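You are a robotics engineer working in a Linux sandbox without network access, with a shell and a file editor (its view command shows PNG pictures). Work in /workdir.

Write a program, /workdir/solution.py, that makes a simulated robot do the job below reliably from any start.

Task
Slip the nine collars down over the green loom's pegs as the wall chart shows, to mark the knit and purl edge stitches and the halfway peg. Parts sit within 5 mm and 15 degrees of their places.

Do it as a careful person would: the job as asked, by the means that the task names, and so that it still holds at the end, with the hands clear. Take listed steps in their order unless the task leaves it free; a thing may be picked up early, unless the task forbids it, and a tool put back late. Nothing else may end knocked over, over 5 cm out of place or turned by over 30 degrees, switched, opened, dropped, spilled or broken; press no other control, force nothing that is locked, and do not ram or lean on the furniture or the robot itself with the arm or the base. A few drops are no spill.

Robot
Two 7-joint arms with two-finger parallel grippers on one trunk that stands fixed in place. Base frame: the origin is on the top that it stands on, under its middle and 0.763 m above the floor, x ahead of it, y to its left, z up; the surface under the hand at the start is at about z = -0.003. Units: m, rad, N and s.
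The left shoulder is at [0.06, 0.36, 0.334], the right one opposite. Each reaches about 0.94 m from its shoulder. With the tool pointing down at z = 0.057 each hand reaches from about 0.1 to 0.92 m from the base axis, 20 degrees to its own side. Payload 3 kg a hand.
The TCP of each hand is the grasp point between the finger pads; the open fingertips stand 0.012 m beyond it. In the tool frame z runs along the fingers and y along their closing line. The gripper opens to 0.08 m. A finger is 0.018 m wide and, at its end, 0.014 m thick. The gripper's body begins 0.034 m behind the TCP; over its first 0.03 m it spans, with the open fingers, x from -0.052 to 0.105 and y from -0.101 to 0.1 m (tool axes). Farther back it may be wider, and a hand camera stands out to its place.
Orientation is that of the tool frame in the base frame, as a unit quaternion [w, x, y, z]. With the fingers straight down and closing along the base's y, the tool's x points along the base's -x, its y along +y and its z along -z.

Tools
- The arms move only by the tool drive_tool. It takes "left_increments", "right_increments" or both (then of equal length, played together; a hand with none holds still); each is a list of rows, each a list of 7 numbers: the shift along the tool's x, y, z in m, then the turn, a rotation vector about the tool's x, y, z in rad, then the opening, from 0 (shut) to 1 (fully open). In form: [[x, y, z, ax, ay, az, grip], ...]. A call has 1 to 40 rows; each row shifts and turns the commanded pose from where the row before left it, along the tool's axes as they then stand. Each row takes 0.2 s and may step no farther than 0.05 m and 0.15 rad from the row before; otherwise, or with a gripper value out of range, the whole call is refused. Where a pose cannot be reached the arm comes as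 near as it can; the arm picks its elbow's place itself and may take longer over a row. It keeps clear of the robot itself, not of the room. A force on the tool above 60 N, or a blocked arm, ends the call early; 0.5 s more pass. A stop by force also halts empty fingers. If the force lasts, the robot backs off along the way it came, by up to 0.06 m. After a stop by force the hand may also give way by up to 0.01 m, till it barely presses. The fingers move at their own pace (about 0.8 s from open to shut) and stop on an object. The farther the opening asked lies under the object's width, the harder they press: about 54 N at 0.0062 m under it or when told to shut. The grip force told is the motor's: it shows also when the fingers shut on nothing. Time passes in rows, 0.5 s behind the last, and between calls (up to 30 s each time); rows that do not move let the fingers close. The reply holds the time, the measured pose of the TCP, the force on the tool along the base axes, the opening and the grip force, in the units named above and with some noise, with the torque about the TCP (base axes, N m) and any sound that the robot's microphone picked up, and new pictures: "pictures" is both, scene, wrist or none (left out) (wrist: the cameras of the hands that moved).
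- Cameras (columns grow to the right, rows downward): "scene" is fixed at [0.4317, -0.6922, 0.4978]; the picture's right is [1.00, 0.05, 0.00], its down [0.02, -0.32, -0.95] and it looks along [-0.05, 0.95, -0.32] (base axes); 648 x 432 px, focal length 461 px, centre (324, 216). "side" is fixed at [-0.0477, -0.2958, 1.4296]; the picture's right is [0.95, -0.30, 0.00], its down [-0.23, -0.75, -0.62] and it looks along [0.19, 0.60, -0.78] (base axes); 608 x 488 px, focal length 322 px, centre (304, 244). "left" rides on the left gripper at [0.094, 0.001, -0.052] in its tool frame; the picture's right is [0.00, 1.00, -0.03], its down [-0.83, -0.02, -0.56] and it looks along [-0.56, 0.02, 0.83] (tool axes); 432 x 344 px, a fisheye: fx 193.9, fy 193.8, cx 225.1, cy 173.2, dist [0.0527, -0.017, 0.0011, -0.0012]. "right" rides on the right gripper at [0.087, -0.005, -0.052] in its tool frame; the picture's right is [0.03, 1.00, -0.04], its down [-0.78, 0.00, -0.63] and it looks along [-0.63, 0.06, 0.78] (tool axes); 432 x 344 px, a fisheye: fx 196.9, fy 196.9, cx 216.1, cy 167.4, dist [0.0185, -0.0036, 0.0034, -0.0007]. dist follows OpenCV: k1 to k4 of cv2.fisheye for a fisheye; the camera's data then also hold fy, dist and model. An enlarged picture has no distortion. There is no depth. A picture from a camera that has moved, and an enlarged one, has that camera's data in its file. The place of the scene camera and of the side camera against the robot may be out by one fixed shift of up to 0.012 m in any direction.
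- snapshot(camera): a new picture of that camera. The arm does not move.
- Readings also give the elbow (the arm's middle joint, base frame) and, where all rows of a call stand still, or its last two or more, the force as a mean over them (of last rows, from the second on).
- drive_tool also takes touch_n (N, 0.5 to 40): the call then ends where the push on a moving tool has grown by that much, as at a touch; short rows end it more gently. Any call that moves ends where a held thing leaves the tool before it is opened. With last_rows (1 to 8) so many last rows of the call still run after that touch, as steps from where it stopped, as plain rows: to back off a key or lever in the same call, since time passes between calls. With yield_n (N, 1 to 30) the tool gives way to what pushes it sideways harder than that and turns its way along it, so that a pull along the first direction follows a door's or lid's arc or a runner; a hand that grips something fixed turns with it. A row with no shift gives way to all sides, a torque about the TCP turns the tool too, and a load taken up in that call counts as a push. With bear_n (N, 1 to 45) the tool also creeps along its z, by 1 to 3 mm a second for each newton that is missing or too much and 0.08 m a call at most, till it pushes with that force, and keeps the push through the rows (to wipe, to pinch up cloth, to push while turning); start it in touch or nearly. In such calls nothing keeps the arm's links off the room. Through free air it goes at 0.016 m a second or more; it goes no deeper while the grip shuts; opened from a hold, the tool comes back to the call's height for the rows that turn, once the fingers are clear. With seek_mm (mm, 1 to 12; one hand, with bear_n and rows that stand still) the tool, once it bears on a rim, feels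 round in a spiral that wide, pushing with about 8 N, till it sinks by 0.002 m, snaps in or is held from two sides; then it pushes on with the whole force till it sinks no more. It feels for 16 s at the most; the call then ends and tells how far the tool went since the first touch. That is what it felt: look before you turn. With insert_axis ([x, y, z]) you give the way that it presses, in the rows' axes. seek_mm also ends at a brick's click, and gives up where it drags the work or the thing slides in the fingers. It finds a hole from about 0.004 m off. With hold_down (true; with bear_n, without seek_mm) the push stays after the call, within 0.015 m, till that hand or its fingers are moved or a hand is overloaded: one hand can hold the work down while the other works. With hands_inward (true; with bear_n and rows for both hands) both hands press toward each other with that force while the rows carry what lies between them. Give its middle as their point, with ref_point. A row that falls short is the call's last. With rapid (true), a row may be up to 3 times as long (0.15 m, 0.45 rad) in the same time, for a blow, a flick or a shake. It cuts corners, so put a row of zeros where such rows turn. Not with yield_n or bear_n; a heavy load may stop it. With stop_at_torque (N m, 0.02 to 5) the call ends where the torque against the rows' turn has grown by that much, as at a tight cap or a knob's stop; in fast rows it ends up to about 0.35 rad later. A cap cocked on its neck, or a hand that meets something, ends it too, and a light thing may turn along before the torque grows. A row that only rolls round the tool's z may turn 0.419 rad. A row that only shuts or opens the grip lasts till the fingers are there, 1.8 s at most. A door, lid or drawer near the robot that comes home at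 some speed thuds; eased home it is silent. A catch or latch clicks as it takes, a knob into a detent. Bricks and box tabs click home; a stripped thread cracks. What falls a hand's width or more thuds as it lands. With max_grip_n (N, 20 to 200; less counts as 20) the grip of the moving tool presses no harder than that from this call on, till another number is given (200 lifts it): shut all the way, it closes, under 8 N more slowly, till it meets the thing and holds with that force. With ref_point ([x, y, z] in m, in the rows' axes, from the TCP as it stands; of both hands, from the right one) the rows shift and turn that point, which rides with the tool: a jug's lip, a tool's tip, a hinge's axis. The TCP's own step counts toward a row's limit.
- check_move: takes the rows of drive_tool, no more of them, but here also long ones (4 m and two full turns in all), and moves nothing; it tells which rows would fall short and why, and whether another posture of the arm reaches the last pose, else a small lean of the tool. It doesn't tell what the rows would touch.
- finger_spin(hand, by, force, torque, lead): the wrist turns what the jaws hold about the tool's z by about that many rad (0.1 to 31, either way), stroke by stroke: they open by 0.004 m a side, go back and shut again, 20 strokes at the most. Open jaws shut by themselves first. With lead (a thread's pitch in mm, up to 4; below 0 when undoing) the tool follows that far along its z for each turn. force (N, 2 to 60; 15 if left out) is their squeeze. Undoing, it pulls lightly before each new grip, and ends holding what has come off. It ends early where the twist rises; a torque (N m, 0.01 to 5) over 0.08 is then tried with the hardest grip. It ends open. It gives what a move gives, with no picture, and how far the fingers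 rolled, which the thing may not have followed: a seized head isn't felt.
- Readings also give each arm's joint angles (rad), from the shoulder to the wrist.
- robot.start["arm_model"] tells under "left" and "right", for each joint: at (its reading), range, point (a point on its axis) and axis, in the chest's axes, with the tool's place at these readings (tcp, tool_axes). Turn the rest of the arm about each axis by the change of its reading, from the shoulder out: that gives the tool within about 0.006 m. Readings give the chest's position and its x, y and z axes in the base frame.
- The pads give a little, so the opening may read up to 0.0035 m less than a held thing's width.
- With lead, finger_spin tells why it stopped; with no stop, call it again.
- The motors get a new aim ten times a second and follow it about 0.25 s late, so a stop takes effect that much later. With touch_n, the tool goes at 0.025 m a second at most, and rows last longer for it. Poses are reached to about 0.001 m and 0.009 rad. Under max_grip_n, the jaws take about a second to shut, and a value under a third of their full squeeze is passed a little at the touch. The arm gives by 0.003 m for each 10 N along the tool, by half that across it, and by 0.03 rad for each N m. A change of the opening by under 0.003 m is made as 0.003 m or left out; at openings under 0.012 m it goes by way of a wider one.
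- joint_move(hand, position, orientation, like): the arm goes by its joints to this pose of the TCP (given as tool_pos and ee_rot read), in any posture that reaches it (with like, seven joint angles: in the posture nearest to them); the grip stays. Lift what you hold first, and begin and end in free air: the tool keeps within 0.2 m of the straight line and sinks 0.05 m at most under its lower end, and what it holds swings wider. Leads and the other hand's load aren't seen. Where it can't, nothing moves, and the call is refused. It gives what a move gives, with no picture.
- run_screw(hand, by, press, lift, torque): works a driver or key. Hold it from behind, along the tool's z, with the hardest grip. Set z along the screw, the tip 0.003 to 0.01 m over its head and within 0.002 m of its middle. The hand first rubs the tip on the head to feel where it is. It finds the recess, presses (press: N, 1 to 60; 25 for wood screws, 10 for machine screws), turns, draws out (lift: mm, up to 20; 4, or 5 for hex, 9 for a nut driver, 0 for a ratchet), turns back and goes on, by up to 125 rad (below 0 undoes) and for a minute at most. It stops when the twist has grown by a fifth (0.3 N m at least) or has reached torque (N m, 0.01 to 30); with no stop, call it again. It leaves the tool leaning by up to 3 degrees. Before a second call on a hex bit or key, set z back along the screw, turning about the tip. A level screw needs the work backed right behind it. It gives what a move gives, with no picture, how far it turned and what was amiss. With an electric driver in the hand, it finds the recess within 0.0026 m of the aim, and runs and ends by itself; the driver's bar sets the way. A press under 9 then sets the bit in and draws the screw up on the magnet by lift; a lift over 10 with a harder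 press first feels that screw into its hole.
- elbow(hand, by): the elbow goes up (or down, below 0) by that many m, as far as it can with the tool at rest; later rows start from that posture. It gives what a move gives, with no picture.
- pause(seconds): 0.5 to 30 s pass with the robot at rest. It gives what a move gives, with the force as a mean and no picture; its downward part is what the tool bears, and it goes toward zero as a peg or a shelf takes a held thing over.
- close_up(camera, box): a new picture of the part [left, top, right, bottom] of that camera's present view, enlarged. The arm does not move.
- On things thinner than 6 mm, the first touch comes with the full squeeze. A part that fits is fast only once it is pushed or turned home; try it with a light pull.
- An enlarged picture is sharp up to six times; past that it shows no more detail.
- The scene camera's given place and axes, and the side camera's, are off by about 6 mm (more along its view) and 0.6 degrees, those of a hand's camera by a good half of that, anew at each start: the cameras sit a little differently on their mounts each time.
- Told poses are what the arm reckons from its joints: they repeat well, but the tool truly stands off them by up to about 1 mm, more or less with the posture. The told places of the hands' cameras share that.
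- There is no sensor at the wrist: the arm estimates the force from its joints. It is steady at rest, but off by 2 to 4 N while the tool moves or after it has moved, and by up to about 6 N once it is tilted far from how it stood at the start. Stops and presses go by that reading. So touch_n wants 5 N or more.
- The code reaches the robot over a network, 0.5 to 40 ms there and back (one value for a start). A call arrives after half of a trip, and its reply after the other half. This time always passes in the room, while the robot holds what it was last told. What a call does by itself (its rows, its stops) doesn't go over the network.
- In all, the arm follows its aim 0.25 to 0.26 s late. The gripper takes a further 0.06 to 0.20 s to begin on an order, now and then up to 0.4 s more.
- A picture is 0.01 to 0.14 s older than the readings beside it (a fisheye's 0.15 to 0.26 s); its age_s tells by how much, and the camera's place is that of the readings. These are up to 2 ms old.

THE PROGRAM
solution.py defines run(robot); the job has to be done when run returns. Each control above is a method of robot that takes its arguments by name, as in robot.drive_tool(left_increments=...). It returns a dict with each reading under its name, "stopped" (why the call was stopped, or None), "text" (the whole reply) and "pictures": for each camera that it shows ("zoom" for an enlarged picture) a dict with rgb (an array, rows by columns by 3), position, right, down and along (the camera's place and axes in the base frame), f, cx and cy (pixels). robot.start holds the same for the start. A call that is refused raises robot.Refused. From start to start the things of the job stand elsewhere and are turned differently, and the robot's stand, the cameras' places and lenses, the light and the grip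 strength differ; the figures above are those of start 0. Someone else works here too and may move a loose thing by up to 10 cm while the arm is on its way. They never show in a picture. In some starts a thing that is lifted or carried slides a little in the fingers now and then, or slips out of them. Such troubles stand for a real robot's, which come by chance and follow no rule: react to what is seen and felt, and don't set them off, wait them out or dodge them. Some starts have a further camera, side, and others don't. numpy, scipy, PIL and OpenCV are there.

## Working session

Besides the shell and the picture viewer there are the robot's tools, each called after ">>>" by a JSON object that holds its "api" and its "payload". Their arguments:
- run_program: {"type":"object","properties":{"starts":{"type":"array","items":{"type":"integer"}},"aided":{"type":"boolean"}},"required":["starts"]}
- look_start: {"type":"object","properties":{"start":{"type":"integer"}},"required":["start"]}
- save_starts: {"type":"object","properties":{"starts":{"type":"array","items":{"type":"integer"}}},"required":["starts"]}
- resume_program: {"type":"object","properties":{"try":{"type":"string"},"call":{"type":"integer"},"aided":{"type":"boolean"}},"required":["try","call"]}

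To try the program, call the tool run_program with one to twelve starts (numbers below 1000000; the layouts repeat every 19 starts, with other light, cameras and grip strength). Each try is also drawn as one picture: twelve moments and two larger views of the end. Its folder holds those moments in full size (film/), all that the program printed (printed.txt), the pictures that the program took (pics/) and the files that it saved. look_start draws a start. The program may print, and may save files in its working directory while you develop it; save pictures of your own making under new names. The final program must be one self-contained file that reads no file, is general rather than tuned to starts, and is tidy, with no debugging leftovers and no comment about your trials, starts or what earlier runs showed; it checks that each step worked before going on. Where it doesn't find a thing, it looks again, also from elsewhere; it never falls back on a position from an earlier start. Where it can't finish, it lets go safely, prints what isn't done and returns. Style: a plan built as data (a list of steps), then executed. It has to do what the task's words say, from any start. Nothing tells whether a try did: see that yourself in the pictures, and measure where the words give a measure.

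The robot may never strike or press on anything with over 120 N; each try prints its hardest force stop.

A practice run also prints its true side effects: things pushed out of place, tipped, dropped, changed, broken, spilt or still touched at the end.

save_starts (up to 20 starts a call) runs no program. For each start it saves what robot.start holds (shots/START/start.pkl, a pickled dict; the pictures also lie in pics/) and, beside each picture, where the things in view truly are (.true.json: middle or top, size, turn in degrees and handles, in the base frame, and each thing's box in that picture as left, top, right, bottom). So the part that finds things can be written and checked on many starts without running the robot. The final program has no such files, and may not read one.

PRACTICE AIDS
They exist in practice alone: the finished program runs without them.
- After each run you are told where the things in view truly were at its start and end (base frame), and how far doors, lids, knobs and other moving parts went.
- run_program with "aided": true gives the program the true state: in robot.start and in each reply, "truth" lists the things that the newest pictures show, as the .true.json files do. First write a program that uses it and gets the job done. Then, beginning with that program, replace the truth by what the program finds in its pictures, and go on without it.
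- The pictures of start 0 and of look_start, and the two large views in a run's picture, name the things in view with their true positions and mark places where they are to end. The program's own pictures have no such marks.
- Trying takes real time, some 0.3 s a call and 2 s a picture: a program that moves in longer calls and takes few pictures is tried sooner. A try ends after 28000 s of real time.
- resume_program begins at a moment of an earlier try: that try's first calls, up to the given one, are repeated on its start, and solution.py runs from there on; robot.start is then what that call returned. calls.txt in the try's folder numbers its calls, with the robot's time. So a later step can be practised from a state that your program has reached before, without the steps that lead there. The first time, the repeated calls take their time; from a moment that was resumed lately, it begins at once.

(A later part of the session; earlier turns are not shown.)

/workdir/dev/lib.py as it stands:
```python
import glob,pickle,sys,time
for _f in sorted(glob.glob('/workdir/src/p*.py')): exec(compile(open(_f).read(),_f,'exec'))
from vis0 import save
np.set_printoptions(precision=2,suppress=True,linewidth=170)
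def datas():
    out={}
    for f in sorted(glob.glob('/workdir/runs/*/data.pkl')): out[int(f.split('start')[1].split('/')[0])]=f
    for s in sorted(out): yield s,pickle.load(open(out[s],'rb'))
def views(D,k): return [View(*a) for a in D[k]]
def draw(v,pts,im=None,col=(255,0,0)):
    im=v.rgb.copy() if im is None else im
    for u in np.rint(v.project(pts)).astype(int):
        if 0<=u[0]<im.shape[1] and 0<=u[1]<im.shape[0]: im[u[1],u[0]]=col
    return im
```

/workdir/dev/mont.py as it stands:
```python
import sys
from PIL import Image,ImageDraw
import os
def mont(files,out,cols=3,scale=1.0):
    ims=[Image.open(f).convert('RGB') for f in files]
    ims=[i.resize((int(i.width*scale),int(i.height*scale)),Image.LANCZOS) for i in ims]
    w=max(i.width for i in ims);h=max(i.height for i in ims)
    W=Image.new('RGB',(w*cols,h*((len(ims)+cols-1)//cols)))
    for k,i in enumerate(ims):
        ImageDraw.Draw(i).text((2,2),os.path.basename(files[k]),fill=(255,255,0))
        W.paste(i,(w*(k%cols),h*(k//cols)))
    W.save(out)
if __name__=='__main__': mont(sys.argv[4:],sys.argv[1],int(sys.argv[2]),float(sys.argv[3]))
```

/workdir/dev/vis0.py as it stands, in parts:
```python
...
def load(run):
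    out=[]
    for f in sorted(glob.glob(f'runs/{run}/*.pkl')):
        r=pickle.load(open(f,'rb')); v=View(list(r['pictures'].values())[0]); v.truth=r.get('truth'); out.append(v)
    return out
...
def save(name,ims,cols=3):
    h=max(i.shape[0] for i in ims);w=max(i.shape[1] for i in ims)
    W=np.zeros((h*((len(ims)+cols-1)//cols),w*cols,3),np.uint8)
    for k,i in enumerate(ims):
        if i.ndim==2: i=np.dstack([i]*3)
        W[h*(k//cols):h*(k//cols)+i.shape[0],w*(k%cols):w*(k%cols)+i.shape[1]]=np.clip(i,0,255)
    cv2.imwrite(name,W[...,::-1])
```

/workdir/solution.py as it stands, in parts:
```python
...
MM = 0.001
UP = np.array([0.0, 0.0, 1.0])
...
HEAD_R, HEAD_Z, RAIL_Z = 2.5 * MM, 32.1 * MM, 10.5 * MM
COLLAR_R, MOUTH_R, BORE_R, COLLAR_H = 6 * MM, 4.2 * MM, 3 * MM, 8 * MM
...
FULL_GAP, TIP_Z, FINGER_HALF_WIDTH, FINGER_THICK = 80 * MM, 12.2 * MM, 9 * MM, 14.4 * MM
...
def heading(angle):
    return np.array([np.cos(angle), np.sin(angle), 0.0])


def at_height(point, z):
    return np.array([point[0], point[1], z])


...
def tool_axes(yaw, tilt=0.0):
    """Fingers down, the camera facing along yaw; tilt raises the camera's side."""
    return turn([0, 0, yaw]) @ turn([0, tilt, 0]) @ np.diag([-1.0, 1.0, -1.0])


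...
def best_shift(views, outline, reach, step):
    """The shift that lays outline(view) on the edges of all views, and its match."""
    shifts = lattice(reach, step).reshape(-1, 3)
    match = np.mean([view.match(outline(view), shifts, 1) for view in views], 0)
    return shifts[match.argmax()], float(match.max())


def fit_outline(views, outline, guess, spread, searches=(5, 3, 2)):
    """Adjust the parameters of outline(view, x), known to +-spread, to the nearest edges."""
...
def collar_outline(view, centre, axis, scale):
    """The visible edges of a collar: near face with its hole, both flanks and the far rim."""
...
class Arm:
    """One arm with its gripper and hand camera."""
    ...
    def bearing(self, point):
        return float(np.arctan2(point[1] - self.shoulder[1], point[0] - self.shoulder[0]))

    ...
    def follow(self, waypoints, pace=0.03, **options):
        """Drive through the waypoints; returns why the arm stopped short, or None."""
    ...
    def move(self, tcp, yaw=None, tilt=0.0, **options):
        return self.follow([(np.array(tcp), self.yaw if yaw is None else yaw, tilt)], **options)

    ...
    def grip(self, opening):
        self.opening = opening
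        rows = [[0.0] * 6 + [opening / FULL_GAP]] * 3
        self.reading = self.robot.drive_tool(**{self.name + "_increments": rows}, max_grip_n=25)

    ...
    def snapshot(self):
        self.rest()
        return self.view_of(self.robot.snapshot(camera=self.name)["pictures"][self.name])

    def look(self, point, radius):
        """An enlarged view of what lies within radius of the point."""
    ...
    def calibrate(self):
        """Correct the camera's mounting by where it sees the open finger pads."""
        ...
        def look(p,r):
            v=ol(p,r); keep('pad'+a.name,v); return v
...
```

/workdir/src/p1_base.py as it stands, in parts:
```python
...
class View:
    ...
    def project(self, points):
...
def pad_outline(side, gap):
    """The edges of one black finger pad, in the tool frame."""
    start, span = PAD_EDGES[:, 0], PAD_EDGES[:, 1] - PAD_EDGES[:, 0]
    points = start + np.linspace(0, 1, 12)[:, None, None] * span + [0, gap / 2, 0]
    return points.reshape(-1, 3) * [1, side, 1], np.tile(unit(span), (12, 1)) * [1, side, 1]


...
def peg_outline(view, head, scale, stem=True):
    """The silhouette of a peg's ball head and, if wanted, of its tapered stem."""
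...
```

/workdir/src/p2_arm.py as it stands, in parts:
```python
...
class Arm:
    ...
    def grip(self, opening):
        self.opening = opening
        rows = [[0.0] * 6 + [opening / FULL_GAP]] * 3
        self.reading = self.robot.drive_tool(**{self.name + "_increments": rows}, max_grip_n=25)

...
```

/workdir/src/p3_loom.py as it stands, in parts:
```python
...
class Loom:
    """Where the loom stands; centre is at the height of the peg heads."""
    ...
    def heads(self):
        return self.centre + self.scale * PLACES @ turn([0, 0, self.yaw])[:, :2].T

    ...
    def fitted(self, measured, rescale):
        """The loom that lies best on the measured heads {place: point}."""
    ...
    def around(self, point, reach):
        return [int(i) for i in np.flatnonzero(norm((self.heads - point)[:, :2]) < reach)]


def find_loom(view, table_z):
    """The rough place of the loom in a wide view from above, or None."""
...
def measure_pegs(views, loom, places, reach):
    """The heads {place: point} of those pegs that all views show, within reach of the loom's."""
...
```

View /workdir/v/a.png

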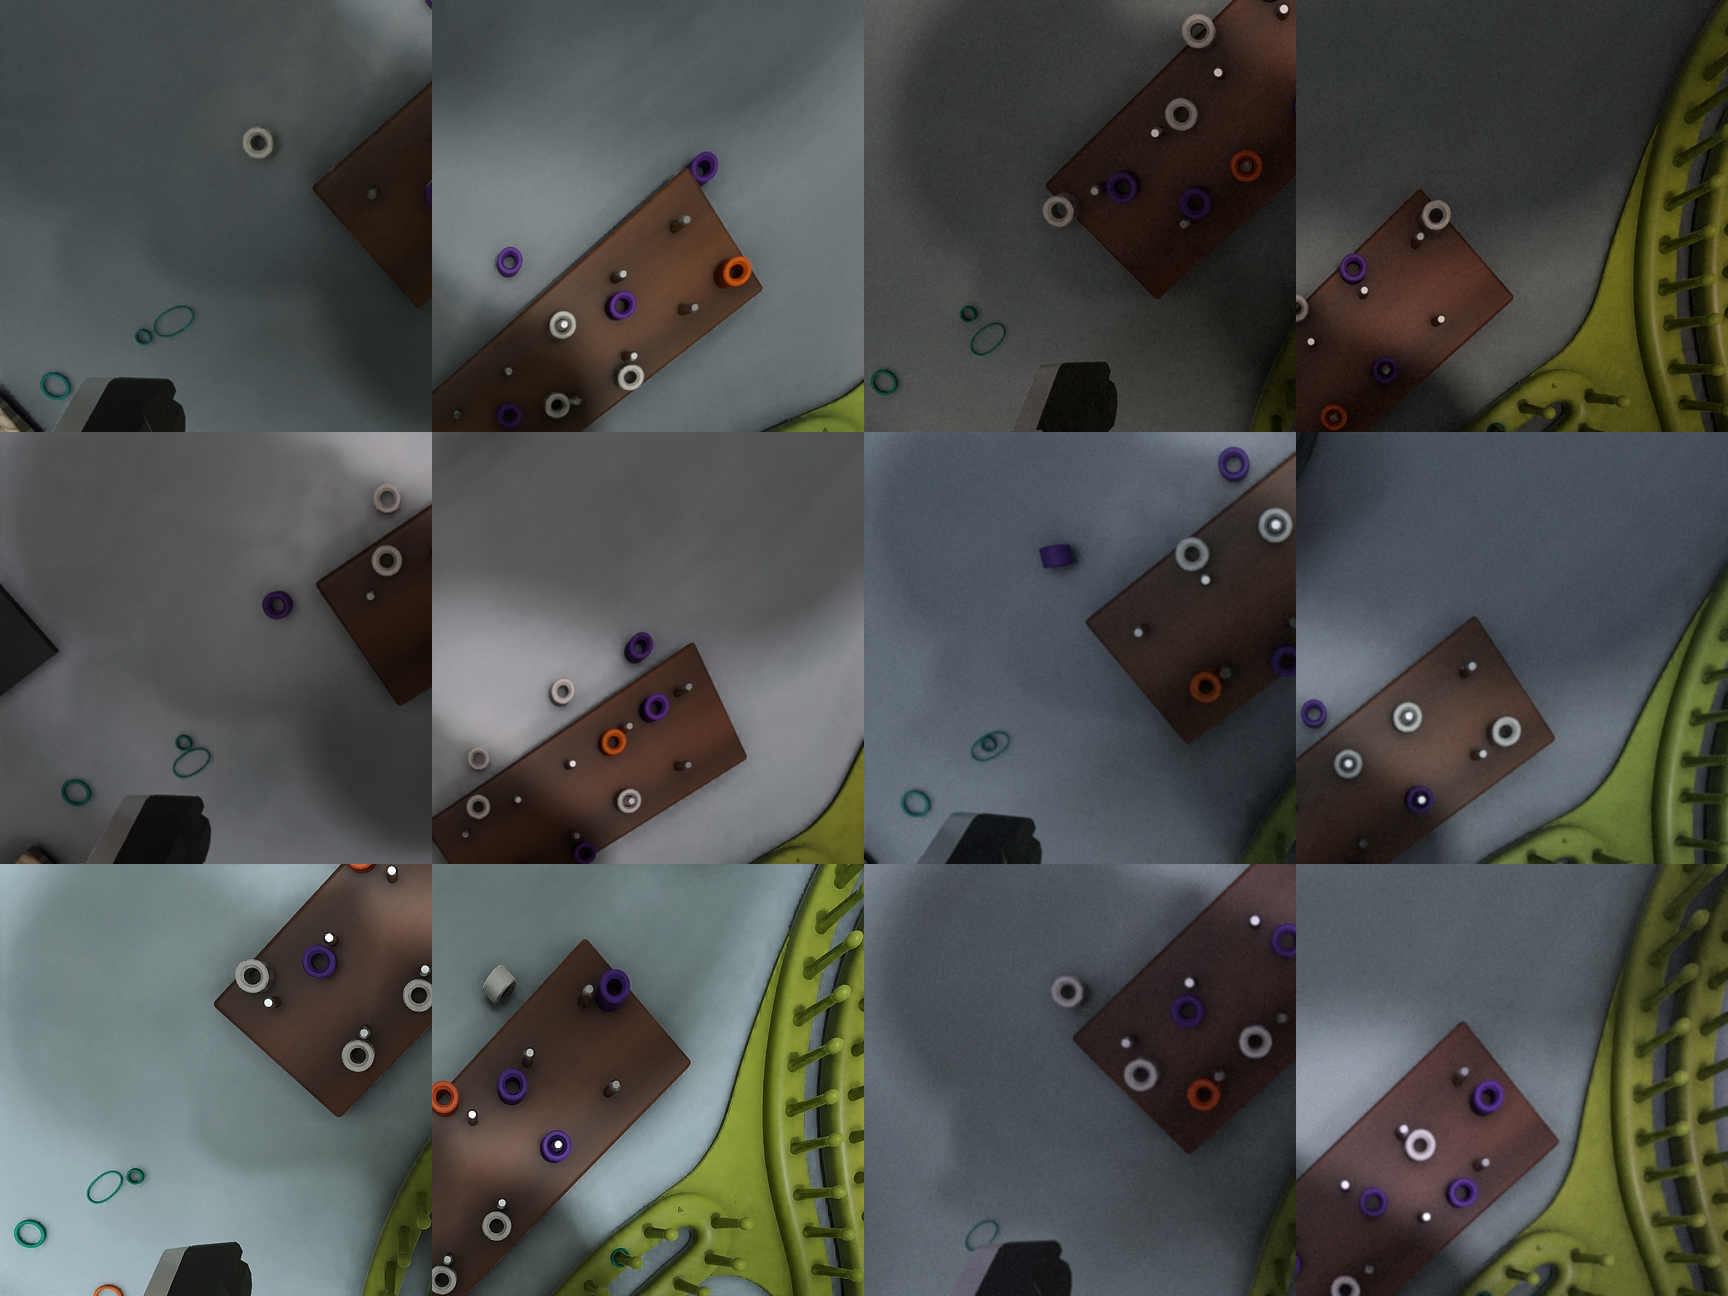

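```bash
cd /workdir; cat > dev/c2.py <<'E'
from lib import *
import json
T={}
for s in range(20):
    d={}
    for f in glob.glob(f'shots/{s}/pics/*.true.json'):
        for t in json.load(open(f))['things']:
            if 'collar' in t['name']: d[(t['name'],tuple(t['centre']))]=t
    T[s]=list(d.values())
    print(s,len(d),[(t['name'][:4],t['tilt'],t['centre'][2]) for t in d.values() if t['tilt'] not in(0,180)])
pickle.dump(T,open('dev/T.pkl','wb'))
E
python3 dev/c2.py; python3 dev/mont.py v/a.png 2 1 runs/008_start9/film/*0[5-8]* ; ls runs/008_start9/film
```

```text
0 9 []
1 2 []
2 9 []
3 0 []
4 0 []
5 0 []
6 2 []
7 9 []
8 0 []
9 9 [('purl', 90, -0.003)]
10 9 []
11 9 []
12 0 []
13 0 []
14 9 []
15 9 []
16 8 []
17 9 []
18 7 []
19 0 []Traceback (most recent call last):
  File "/workdir/dev/mont.py", line 13, in <module>
    if __name__=='__main__': mont(sys.argv[4:],sys.argv[1],int(sys.argv[2]),float(sys.argv[3]))
                             ~~~~^^^^^^^^^^^^^^^^^^^^^^^^^^^^^^^^^^^^^^^^^^^^^^^^^^^^^^^^^^^^^^
  File "/workdir/dev/mont.py", line 5, in mont
    ims=[Image.open(f).convert('RGB') for f in files]
         ~~~~~~~~~~^^^
    fp = builtins.open(filename, "rb")
FileNotFoundError: [Errno 2] No such file or directory: 'runs/008_start9/film/*0[5-8]*'
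ls: cannot access 'runs/008_start9/film': No such file or directory
```

View /workdir/v/a.png

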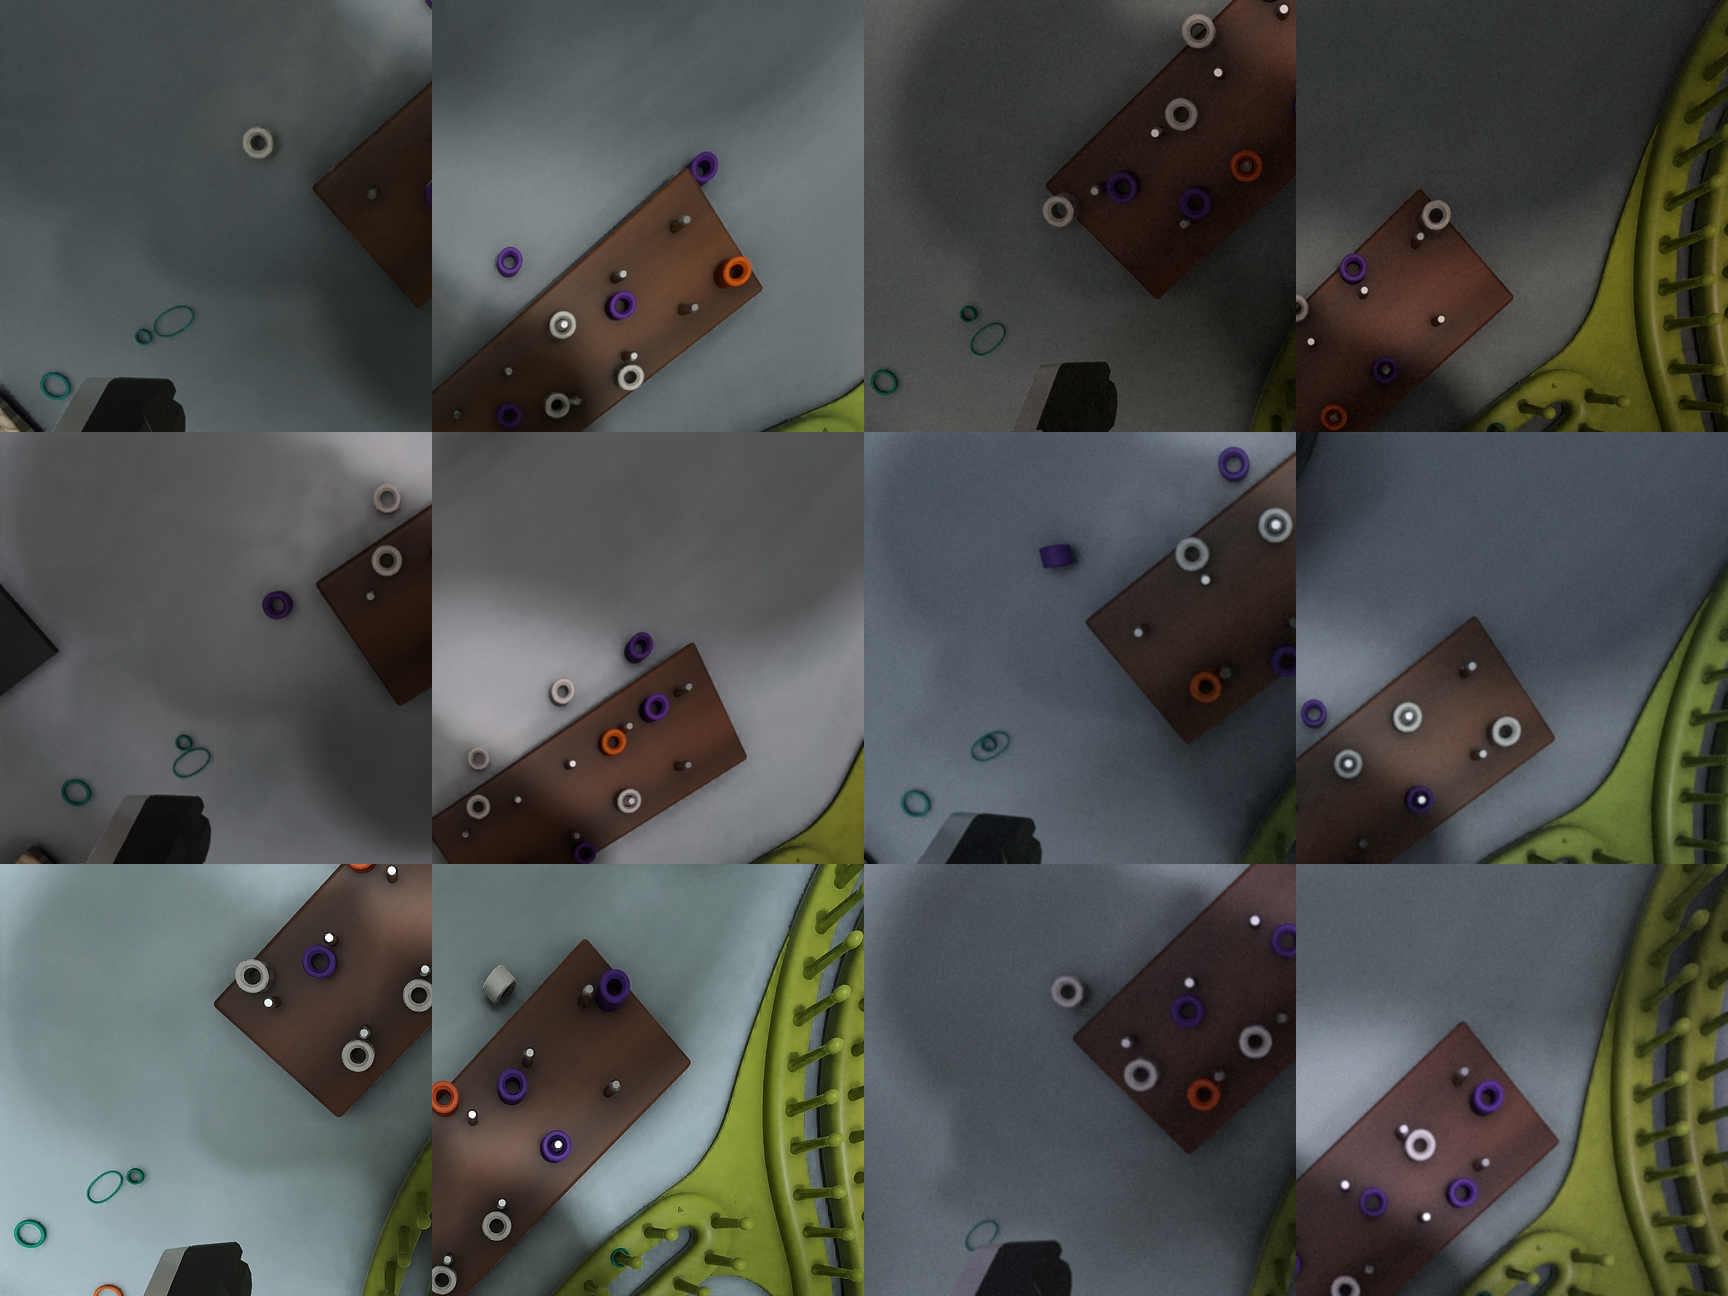

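```bash
cd /workdir; cat > dev/phys1.py <<'E'

import pickle
def run(robot):
    D={}
    def keep(k,v): D.setdefault(k,[]).append((v.picture,v.place,v.axes,v.tcp,v.tool)); return v
    L,a=Arm(robot,'left'),Arm(robot,'right')
    cols=[t for t in robot.start['truth'] if 'peg collar' in t['name']]
    L.move([0.38,0.48,0.33],0)
    a.move([0.39,0.12,0.28],0,0.5); a.calibrate()
    loom=find_loom(a.snapshot(),-0.003)
    meas={}
    for e in(0,69):
        pl=[i%138 for i in range(e-6,e+6)]
        P=loom.heads[pl].mean(0)-0.012*UP; yaw=a.bearing(P); vs=[]
        for d in(-1,1):
            a.move(at_height(P+0.025*heading(yaw)+0.03*d*heading(yaw+np.pi/2),0.085),yaw)
            vs.append(a.look(P,0.055))
        meas.update(measure_pegs(vs,loom,pl,[8*MM,8*MM,14*MM]))
    loom=loom.fitted(meas,True); k=loom.scale; print(loom,loom.table_z)
    D['loom']=(loom.centre,loom.yaw,loom.scale)
    def say(t): 
        r=a.reading; print(t,np.round((a.tcp-a.aim)*1000,2),r['right_ft_force'],a.gap,r['right_gripper_force'],r['stopped'],r['time_s'])
    for xy,yaw,peg in(((0.254,-0.044),0.1,3),((0.223,-0.052),1.6,4),((0.208,0.046),2.2,137)):
        c=np.array([*xy,loom.table_z+16*MM*k]); vs=[]
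        y0=a.bearing(c)
        a.opening=12*MM*k+5*MM
        for d in(-1,1):
            a.move(at_height(c+0.06*heading(y0)+0.025*d*heading(y0+np.pi/2),loom.table_z+0.07),y0)
            vs.append(keep('close',a.look(c,0.03)))
        sh,m=best_shift(vs,lambda v:collar_outline(v,c,UP,k),[5*MM,5*MM,6*MM],0.4*MM)
        c2=fit_outline(vs,lambda v,x:collar_outline(v,x,UP,k),c+sh,[MM]*3); print('collar',np.round((c2-c)*1000,2),m)
        D.setdefault('c',[]).append(c2)
        g=c2+(TIP_Z-4*MM*k+2*MM)*UP
        a.follow([(at_height(g,a.aim[2]),yaw,0),(g+0.016*UP,yaw,0)])
        keep('hover',a.look(c2+0.005*UP,0.025)); say('hover')
        a.move(g,touch_n=8); say('down')
        a.grip(0); say('grip'); print(a.reading['text'][-300:] if peg==3 else '')
        a.move(g+0.05*UP,pace=0.01); say('lift')
        v=keep('inhand',a.look(a.tcp-0.01*UP,0.018))
        c=v.tcp-(TIP_Z-4*MM*k+2*MM)*UP
        x=fit_outline([v],lambda v,x:collar_outline(v,c+v.tool@[x[0],0,x[1]],v.tool@[np.sin(x[2]),0,np.cos(x[2])],k),[0,0,0],[MM,MM,0.05],(12,6,3))
        print('inhand',x*[1000,1000,57]); hold=np.array([x[0],0,x[1]+TIP_Z-4*MM*k+2*MM]); D.setdefault('hold',[]).append((hold,x[2]))
        H=loom.heads; t=H[min(peg+1,137)]-H[peg-1]; yaw=np.arctan2(t[1],t[0])%np.pi
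        P=H[peg]; vs=[]
        for d in(-1,1):
            a.move(at_height(P+0.035*heading(yaw)+0.025*d*heading(yaw+np.pi/2),loom.table_z+0.075),yaw); 
            vs.append(keep('peg',a.look(P-0.008*UP,0.035)))
        m=measure_pegs(vs,loom,[p for p in loom.around(P,0.033) if p],[3*MM]*3); print('peg',np.round((m[peg]-P)*1000,2),len(m)); P=m[peg]
        top=P+(HEAD_R+COLLAR_H/2)*k*UP-tool_axes(yaw)@hold
        a.follow([(at_height(top,a.aim[2]),yaw,0),(top+4*MM*UP,yaw,0)])
        keep('above',a.look(P+0.004*UP,0.025)); say('above')
        a.move(top-8*MM*UP,touch_n=8); say('in1')
        keep('in',a.look(P-0.006*UP,0.025))
        a.move(top-20*MM*UP,touch_n=8); say('in2')
        keep('in',a.look(P-0.01*UP,0.035))
        a.grip(12*MM*k+3*MM); say('open')
        a.move(top+15*MM*UP,pace=0.01); say('up')
        keep('done',a.look(P-0.012*UP,0.03))
    pickle.dump(D,open('phys.pkl','wb'))
E
cat src/p*.py dev/phys1.py > solution.py
```

```text
(no output)
```

>>> {"api": "run_program", "payload": {"starts": [2], "aided": true}}

```text
start 2: the program ran to its end; ended at 108 s after 117 calls; force stops 0; side effects: the hand isn't clear of collar; picture: runs/009_start2/film.png
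truly, at the start (base frame, m): serpentine knitting loom middle [0.354, 0.109, 0.015], turned -84.0 degrees; knit peg collar middle [0.204, 0.004, 0.014], turned 2.0 degrees; purl peg collar middle [0.208, 0.046, 0.014], turned 47.0 degrees; knit peg collar middle [0.25, -0.011, 0.014], turned 67.0 degrees; purl peg collar middle [0.224, -0.115, 0.014], turned 119.0 degrees; knit peg collar middle [0.232, -0.089, 0.014], turned -10.0 degrees; purl peg collar middle [0.202, -0.028, 0.014], turned 152.0 degrees; knit peg collar middle [0.254, -0.069, 0.014], turned -102.0 degrees; purl peg collar middle [0.223, -0.052, 0.014], turned -163.0 degrees; halfway peg collar middle [0.254, -0.044, 0.014], turned 111.0 degrees; leftover yarn middle [0.657, -0.312, 0.016]; bead jar lid middle [0.77, -0.143, 0.086], turned -54.0 degrees; spot key middle [0.511, -0.204, 0.01], slid to -0.0 (shut 0.0, open 0.001); lamp key middle [0.516, -0.183, 0.01], slid to -0.0 (shut 0.0, open 0.001); lamp remote middle [0.516, -0.178, 0.003], turned -103.0 degrees; bead jar middle [0.77, -0.143, 0.044], turned -54.0 degrees
truly, at the end (base frame, m): serpentine knitting loom middle [0.354, 0.109, 0.015], turned -84.0 degrees; knit peg collar middle [0.205, 0.004, 0.014], turned 2.0 degrees; purl peg collar middle [0.322, 0.06, 0.032], turned 66.0 degrees; knit peg collar middle [0.25, -0.011, 0.014], turned 66.0 degrees; purl peg collar middle [0.224, -0.115, 0.014], turned 119.0 degrees; knit peg collar middle [0.232, -0.089, 0.014], turned -10.0 degrees; purl peg collar middle [0.203, -0.028, 0.014], turned 152.0 degrees; knit peg collar middle [0.254, -0.07, 0.014], turned -102.0 degrees; purl peg collar middle [0.315, -0.028, 0.014], turned -166.0 degrees; halfway peg collar middle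 [0.311, -0.012, 0.014], turned -170.0 degrees; coil stitch marker middle [0.308, 0.016, 0.009], turned -84.0 degrees; collar stand middle [0.236, -0.03, 0.009], turned -84.0 degrees; oval stitch marker middle [0.25, -0.189, -0.002], turned -85.0 degrees; crochet hook middle [0.589, 0.018, 0.0], turned -79.0 degrees; ring stitch marker middle [0.291, -0.224, -0.002], turned -113.0 degrees; crochet hook middle [0.625, 0.009, 0.001], turned -88.0 degrees
truly, parts that move: spot key slides from 0 (shut) to 1 (open) mm: -0 at the start, -0 to -0 on the way, -0 at the end; lamp key slides from 0 (shut) to 1 (open) mm: -0 at the start, -0 to -0 on the way, -0 at the end
 [0. 0. 0.] [-1.4, -0.2, 1.2] 0.0107 28.3 stopped in row 1 (right hand): the force on the tool changed by as much as was asked; the commanded pose now lies on the row's line, as far along as the tool got 43.6
in2 [0. 0. 0.] [-0.1, 0.3, 0.5] 0.0107 28.0 stopped in row 1 (right hand): the force on the tool changed by as much as was asked; the commanded pose now lies on the row's line, as far along as the tool got 45.7
open [ 0.4  0.4 -0.2] [-1.2, -0.3, 1.6] 0.0157 0.1 None 48.1
up [ 0.29 -0.02  0.21] [-0.2, -1.7, -0.7] 0.0157 0.0 None 49.0
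collar [-0.01 -0.66  0.14] 0.9095458984375
hover [ 0.49  0.13 -0.09] [2.0, -0.7, 1.1] 0.0157 0.1 None 58.0
down [-0.29  0.56 -0.21] [-0.1, -1.7, 3.2] 0.0157 0.1 None 59.2
grip [-0.29  0.66  0.19] [0.3, -1.4, 4.1] 0.0064 31.3 None 60.9

lift [-0.19 -0.14 -0.41] [-0.3, -1.4, 0.2] 0.0064 31.5 None 62.6
inhand [-2.11621333  1.93393063  2.43123279]
peg [0.29 0.05 0.45] 5
above [-0.15 -0.23  0.19] [0.6, -1.4, 2.3] 0.0064 31.4 None 70.7
in1 [0. 0. 0.] [-1.5, -0.9, 1.1] 0.0064 31.3 stopped in row 1 (right hand): the force on the tool changed by as much as was asked; the commanded pose now lies on the row's line, as far along as the tool got 72.0
in2 [0. 0. 0.] [-0.6, -0.9, 4.2] 0.0064 29.8 stopped in row 1 (right hand): the force on the tool changed by as much as was asked; the commanded pose now lies on the row's line, as far along as the tool got 74.0
open [ 0.   0.  -0.1] [0.2, -0.3, 1.8] 0.0154 0.1 None 76.4
up [ 0.31  0.21 -0.96] [0.6, -1.9, 0.1] 0.0154 0.1 None 77.3
collar [ 0.22 -0.27  0.28] 0.8819667100906372
hover [ 0.23 -0.34  0.27] [-0.7, -0.7, 1.0] 0.0183 0.0 None 87.3
down [ 0.18 -0.33 -0.06] [0.7, -1.6, 1.6] 0.0183 0.1 None 88.5
grip [ 0.18 -0.33 -0.06] [0.7, -1.6, 1.8] 0.0067 29.9 None 90.7

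lift [ 0.38  0.27 -0.36] [-0.2, 0.3, 0.9] 0.0064 29.7 None 92.4
inhand [-2.72149326  1.22683912  0.1504962 ]
peg [0.65 0.   0.23] 4
above [-0.04  0.28 -0.11] [-0.4, 1.1, 0.2] 0.0064 29.5 None 100.3
in1 [0. 0. 0.] [0.2, -0.4, 0.5] 0.0064 29.6 stopped in row 1 (right hand): the force on the tool changed by as much as was asked; the commanded pose now lies on the row's line, as far along as the tool got 101.4
in2 [0. 0. 0.] [1.1, -1.5, 0.2] 0.0081 36.0 stopped in row 1 (right hand): the force on the tool changed by as much as was asked; the commanded pose now lies on the row's line, as far along as the tool got 103.5
open [0. 0. 0.] [1.0, -1.4, 0.3] 0.0165 0.1 None 105.9
up [ 0.25 -0.25 -0.44] [0.0, 0.6, 0.9] 0.0165 0.0 None 106.8
```

```bash
cd /workdir; head -12 runs/009_start2/printed.txt | cut -c1-200; cat > dev/c3.py <<'E'
from lib import *
D=pickle.load(open(sys.argv[1]+'/phys.pkl','rb'))
ims=[]
for i in range(3):
    ims+=[views(D,'hover')[i].rgb,views(D,'inhand')[i].rgb,views(D,'above')[i].rgb,views(D,'in')[2*i].rgb,views(D,'in')[2*i+1].rgb,views(D,'done')[i].rgb]
save('v/a.png',[cv2.resize(i,(300,300),interpolation=cv2.INTER_AREA) for i in ims],6)
E
python3 dev/c3.py runs/009_start2
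```

```text
Loom(centre=array([0.35449412, 0.10790058, 0.02990266]), yaw=-1.46623840577477, scale=1.0312627231509819) -0.003200874026398969
collar [ 0.11 -0.33 -0.44] 0.9235248565673828
hover [-0.33 -0.46  0.29] [0.8, -1.5, 1.7] 0.0168 0.0 None 27.9
down [0. 0. 0.] [1.1, -1.1, 3.3] 0.0168 0.1 stopped in row 1 (right hand): the force on the tool changed by as much as was asked; the commanded pose now lies on the row's line, as far along as the too
grip [ 0.4 -0.2  0. ] [-1.4, -0.2, 6.1] 0.0107 27.6 None 30.9
7
right_gripper_force: 27.6
right_joint angles: [0.852, 0.3, 0.093, 2.758, -0.316, 0.093, 1.161]
right_elbow: [0.167, -0.2259, 0.6119]
right joints allow a turn about the tool's z of: [1.92, -5.411]
chest position: [0.0001, 0.0, 0.3342]
chest axes: [[1.0, 0.0, 0.0], [0.0, 1.0, 0.0], [0.0, 0.0, 1.0]]
```

View /workdir/v/a.png

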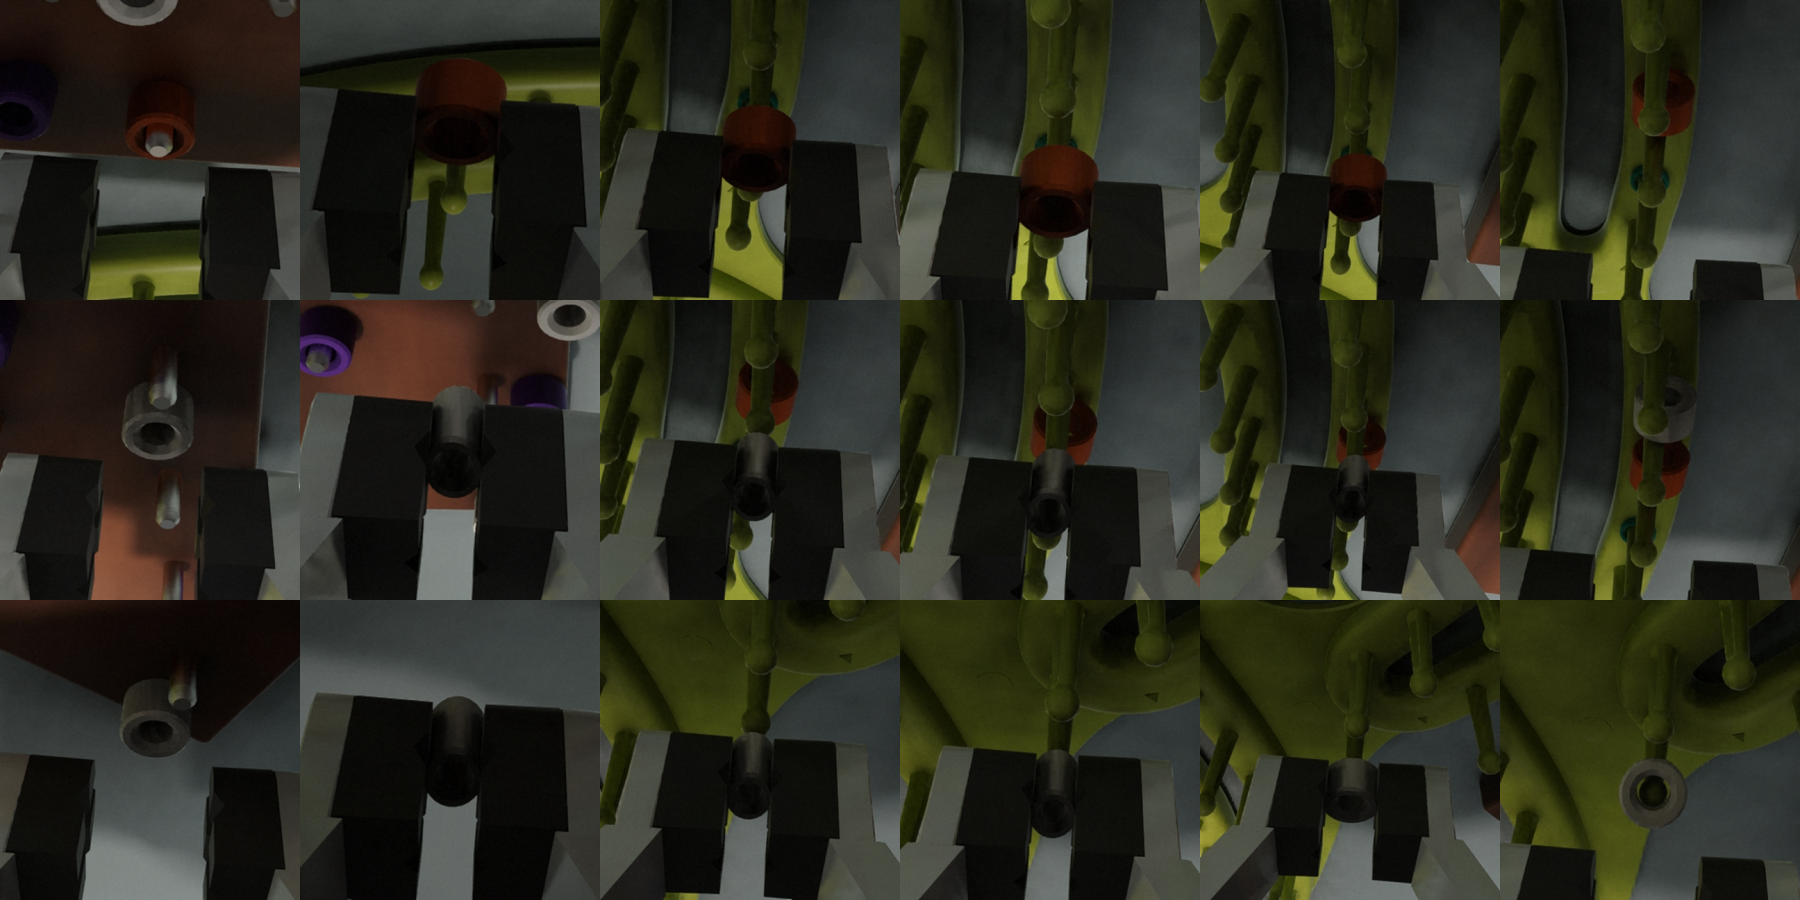

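```bash
cd /workdir; sed -n 13,22p runs/009_start2/printed.txt | cut -c1-120; sed -n 28,50p runs/009_start2/calls.txt | cut -c1-220; cat > dev/c4.py <<'E'
from lib import *
D=pickle.load(open(sys.argv[1]+'/phys.pkl','rb'))
print(D['loom'],np.array(D['c'])*1000)
for k in('hover','above','in'):
    print(k,np.array([v.tcp for v in views(D,k)])*1000)
ims=[views(D,'close')[0].rgb,views(D,'close')[2].rgb,views(D,'inhand')[0].rgb,views(D,'inhand')[1].rgb,views(D,'in')[0].rgb,views(D,'done')[2].rgb]
save('v/a.png',[255*(i/255.)**.55*1.2 for i in ims],3)
E
python3 dev/c4.py runs/009_start2
```

```text
lift [ 0.79 -0.57 -1.34] [-1.1, -1.0, 0.2] 0.0107 27.7 None 32.4
inhand [-5.58855361  3.57847986 -2.70581786]
peg [ 0.36  0.18 -0.17] 5
above [-0.15 -0.17 -0.52] [1.4, 0.1, 1.7] 0.0107 26.8 None 42.6
in1 [0. 0. 0.] [-1.4, -0.2, 1.2] 0.0107 28.3 stopped in row 1 (right hand): the force on the tool changed by as much as 
in2 [0. 0. 0.] [-0.1, 0.3, 0.5] 0.0107 28.0 stopped in row 1 (right hand): the force on the tool changed by as much as w
open [ 0.4  0.4 -0.2] [-1.2, -0.3, 1.6] 0.0157 0.1 None 48.1
up [ 0.29 -0.02  0.21] [-0.2, -1.7, -0.7] 0.0157 0.0 None 49.0
collar [-0.01 -0.66  0.14] 0.9095458984375
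hover [ 0.49  0.13 -0.09] [2.0, -0.7, 1.1] 0.0157 0.1 None 58.0
28 29.4 s drive_tool
29 30.9 s drive_tool
30 32.4 s drive_tool
31 33.5 s pause
32 33.5 s close_up
33 37.2 s drive_tool
34 38.3 s pause
35 38.3 s close_up
36 39.2 s drive_tool
37 40.4 s pause
38 40.4 s close_up
39 41.5 s drive_tool
40 42.6 s pause
41 42.7 s close_up
42 43.6 s drive_tool
43 44.8 s pause
44 44.8 s close_up
45 45.7 s drive_tool
46 46.8 s pause
47 46.8 s close_up
48 48.1 s drive_tool
49 49.0 s drive_tool
50 50.1 s pause
(array([0.35, 0.11, 0.03]), -1.46623840577477, 1.0312627231509819) [[254.11 -44.33  12.86]
 [222.99 -52.66  13.44]
 [208.22  45.73  13.58]]
hover [[253.98 -45.02  39.33]
 [223.5  -52.68  38.71]
 [208.89  45.47  39.33]]
above [[312.04  -9.14  52.93]
 [315.89 -23.87  52.87]
 [323.91  59.46  51.54]]
in [[312.01  -9.16  50.81]
 [312.03  -9.25  50.72]
 [316.26 -23.17  45.88]
 [316.06 -23.26  46.29]
 [323.7   59.02  45.13]
 [323.57  58.91  44.95]]
```

View /workdir/v/a.png

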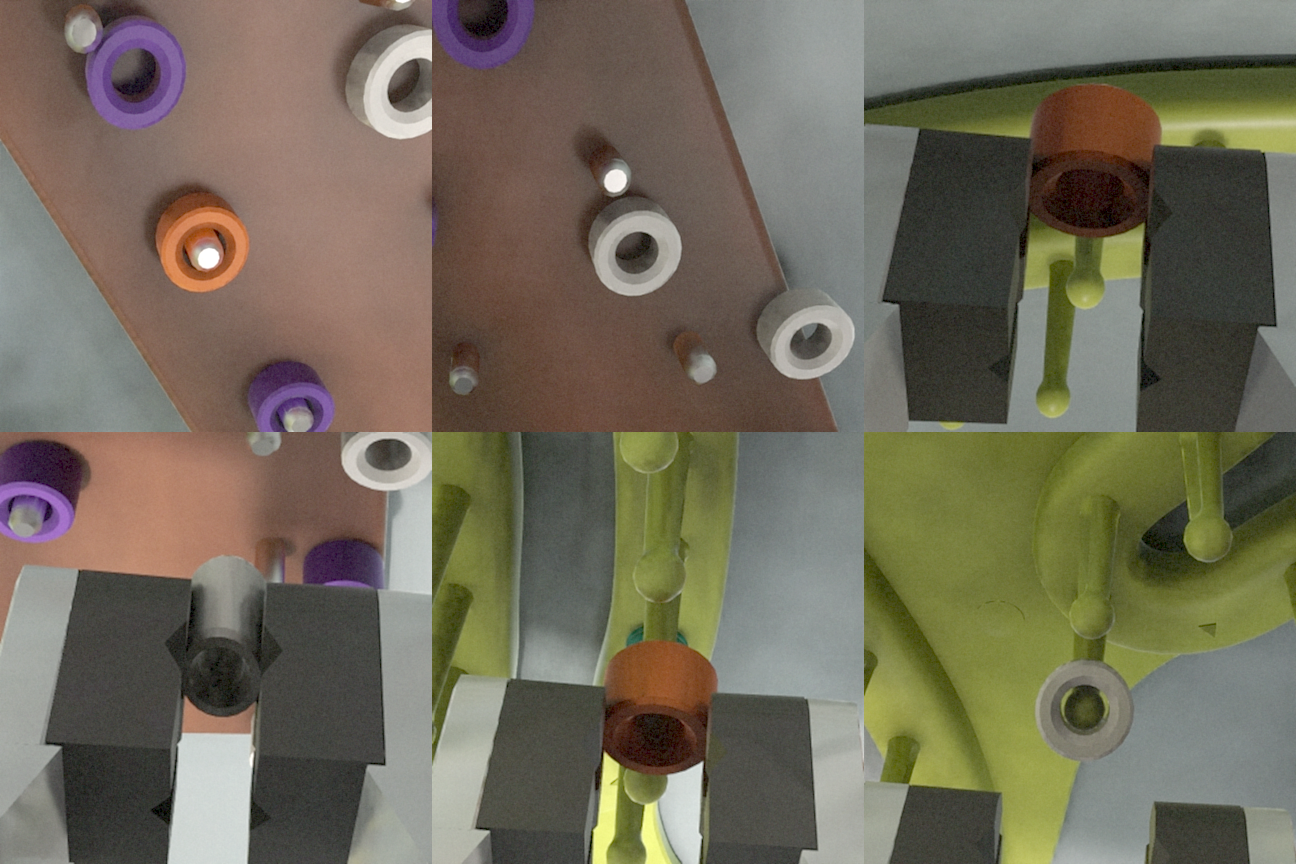

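```bash
cd /workdir; cat > dev/c5.py <<'E'
from lib import *
D=pickle.load(open(sys.argv[1]+'/phys.pkl','rb'))
k=D['loom'][2]; loom=Loom(*D['loom'])
def br(v): return np.clip(255*(v.rgb/255.)**.55*1.2,0,255).astype(np.uint8)
def dr(v,p,im,col):
    for u in v.project(p): cv2.circle(im,tuple(int(round(a)) for a in u),1,col,-1)
ims=[]
for i in(0,1):
    v=views(D,'close')[2*i]; im=br(v); dr(v,collar_outline(v,D['c'][i],UP,k)[0],im,(0,255,255)); ims.append(im)
    v=views(D,'hover')[i]; im=br(v); dr(v,collar_outline(v,D['c'][i],UP,k)[0],im,(0,255,255)); ims.append(im)
    v=views(D,'in')[2*i]; im=br(v); dr(v,collar_outline(v,v.tcp-.0101*UP,UP,k)[0],im,(0,255,255)); ims.append(im)
    for s in(1,-1): dr(v,v.tcp+pad_outline(s,(.0107,.0064)[i])[0]@v.tool.T,im,(255,0,0))
    for p in range(1,6): dr(v,peg_outline(v,loom.heads[p],k)[0],im,(255,255,255))
    print((v.place-v.tcp)@v.tool*1000)
save('v/a.png',ims,3)
E
python3 dev/c5.py runs/009_start2
```

```text
[ 93.99   0.6  -54.36]
[ 93.99   0.6  -54.36]
```

View /workdir/v/a.png

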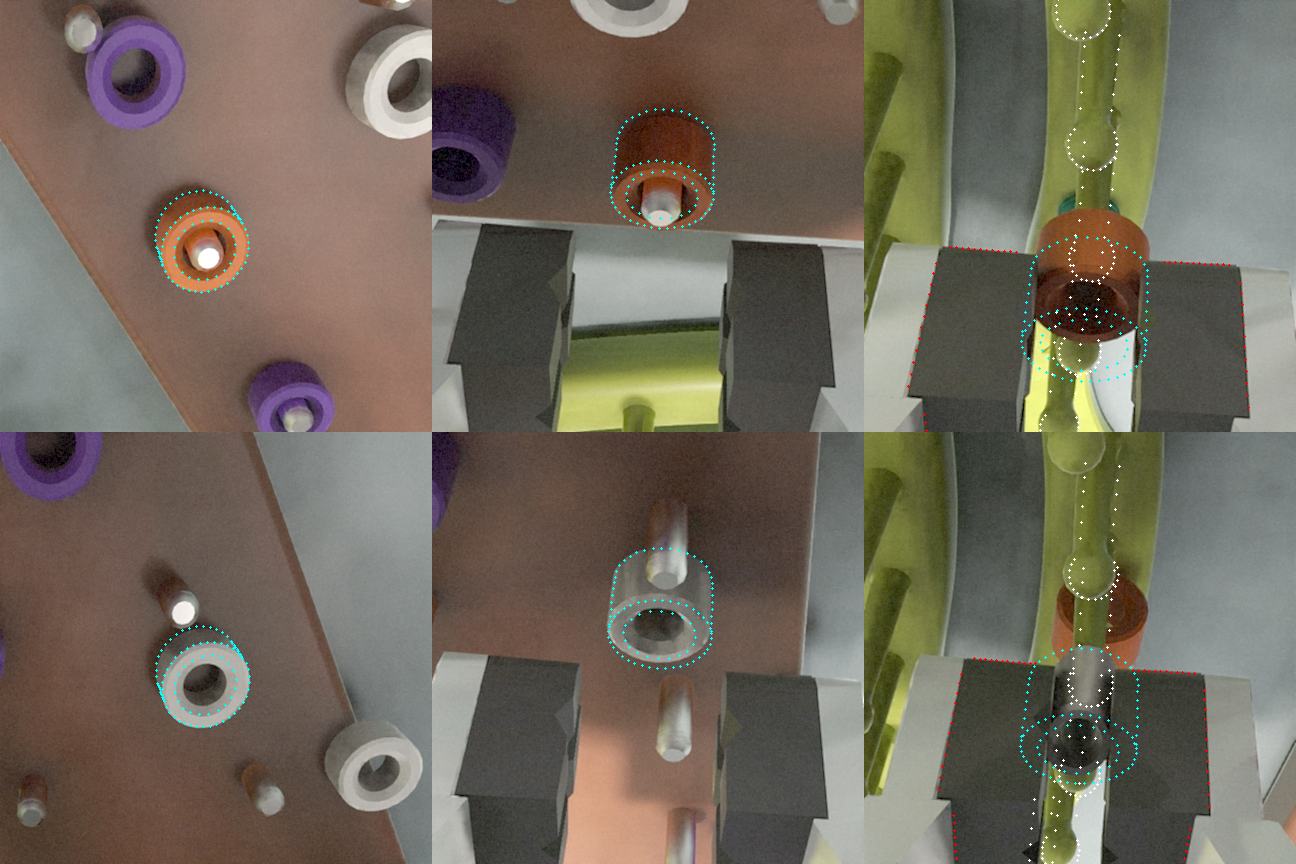

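```bash
cd /workdir; sed -i 's/rows}, max_grip_n=25)/rows})/' src/p2_arm.py; cat > dev/phys2.py <<'E'

import pickle
def run(robot):
    D={}
    def keep(k,v): D.setdefault(k,[]).append((v.picture,v.place,v.axes,v.tcp,v.tool)); return v
    L,a=Arm(robot,'left'),Arm(robot,'right')
    for h in(L,a):
        out=[]
        for o in(17,11.8,17,11.6,17,11.4,17,11.2,17,11,17,11,17,11,20,11,15,11,17,10.5,10,9.5,10.5,17,12.5,12,11.5):
            h.grip(o*MM); out.append(f'{o}:{h.gap*1000:.1f}')
        print(' '.join(out)); h.grip(FULL_GAP)
    L.move([0.38,0.48,0.33],0)
    a.move([0.39,0.12,0.28],0,0.5); a.calibrate()
    loom=Loom(centre=np.array([0.35449412, 0.10790058, 0.02990266]), yaw=-1.46623840577477, scale=1.0312627231509819); k=loom.scale
    D['loom']=(loom.centre,loom.yaw,loom.scale)
    def say(t): 
        r=a.reading; print(t,np.round((a.tcp-a.aim)*1000,2),r['right_ft_force'],a.gap,r['right_gripper_force'],r['stopped'] and r['stopped'][:70],r['time_s'])
    c=np.array([.2230,-.0526,.0134]); yaw=1.6
    a.opening=17*MM
    g=c+(TIP_Z-4*MM*k+1.5*MM)*UP
    a.follow([(at_height(g,.1),yaw,0),(g+0.016*UP,yaw,0)])
    for o in(12.2,11.8,11.4,11,10.5,10,9,8):
        a.move(g,touch_n=8); a.grip(o*MM); say(f'grip {o}')
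        a.move(g+0.02*UP,pace=0.01); keep('inhand',a.look(a.tcp-0.01*UP,0.014)); say('   lift')
        a.move(g,touch_n=8); a.grip(17*MM); a.move(g+0.01*UP)
    pickle.dump(D,open('phys.pkl','wb'))
E
cat src/p*.py dev/phys2.py > solution.py
```

```text
(no output)
```

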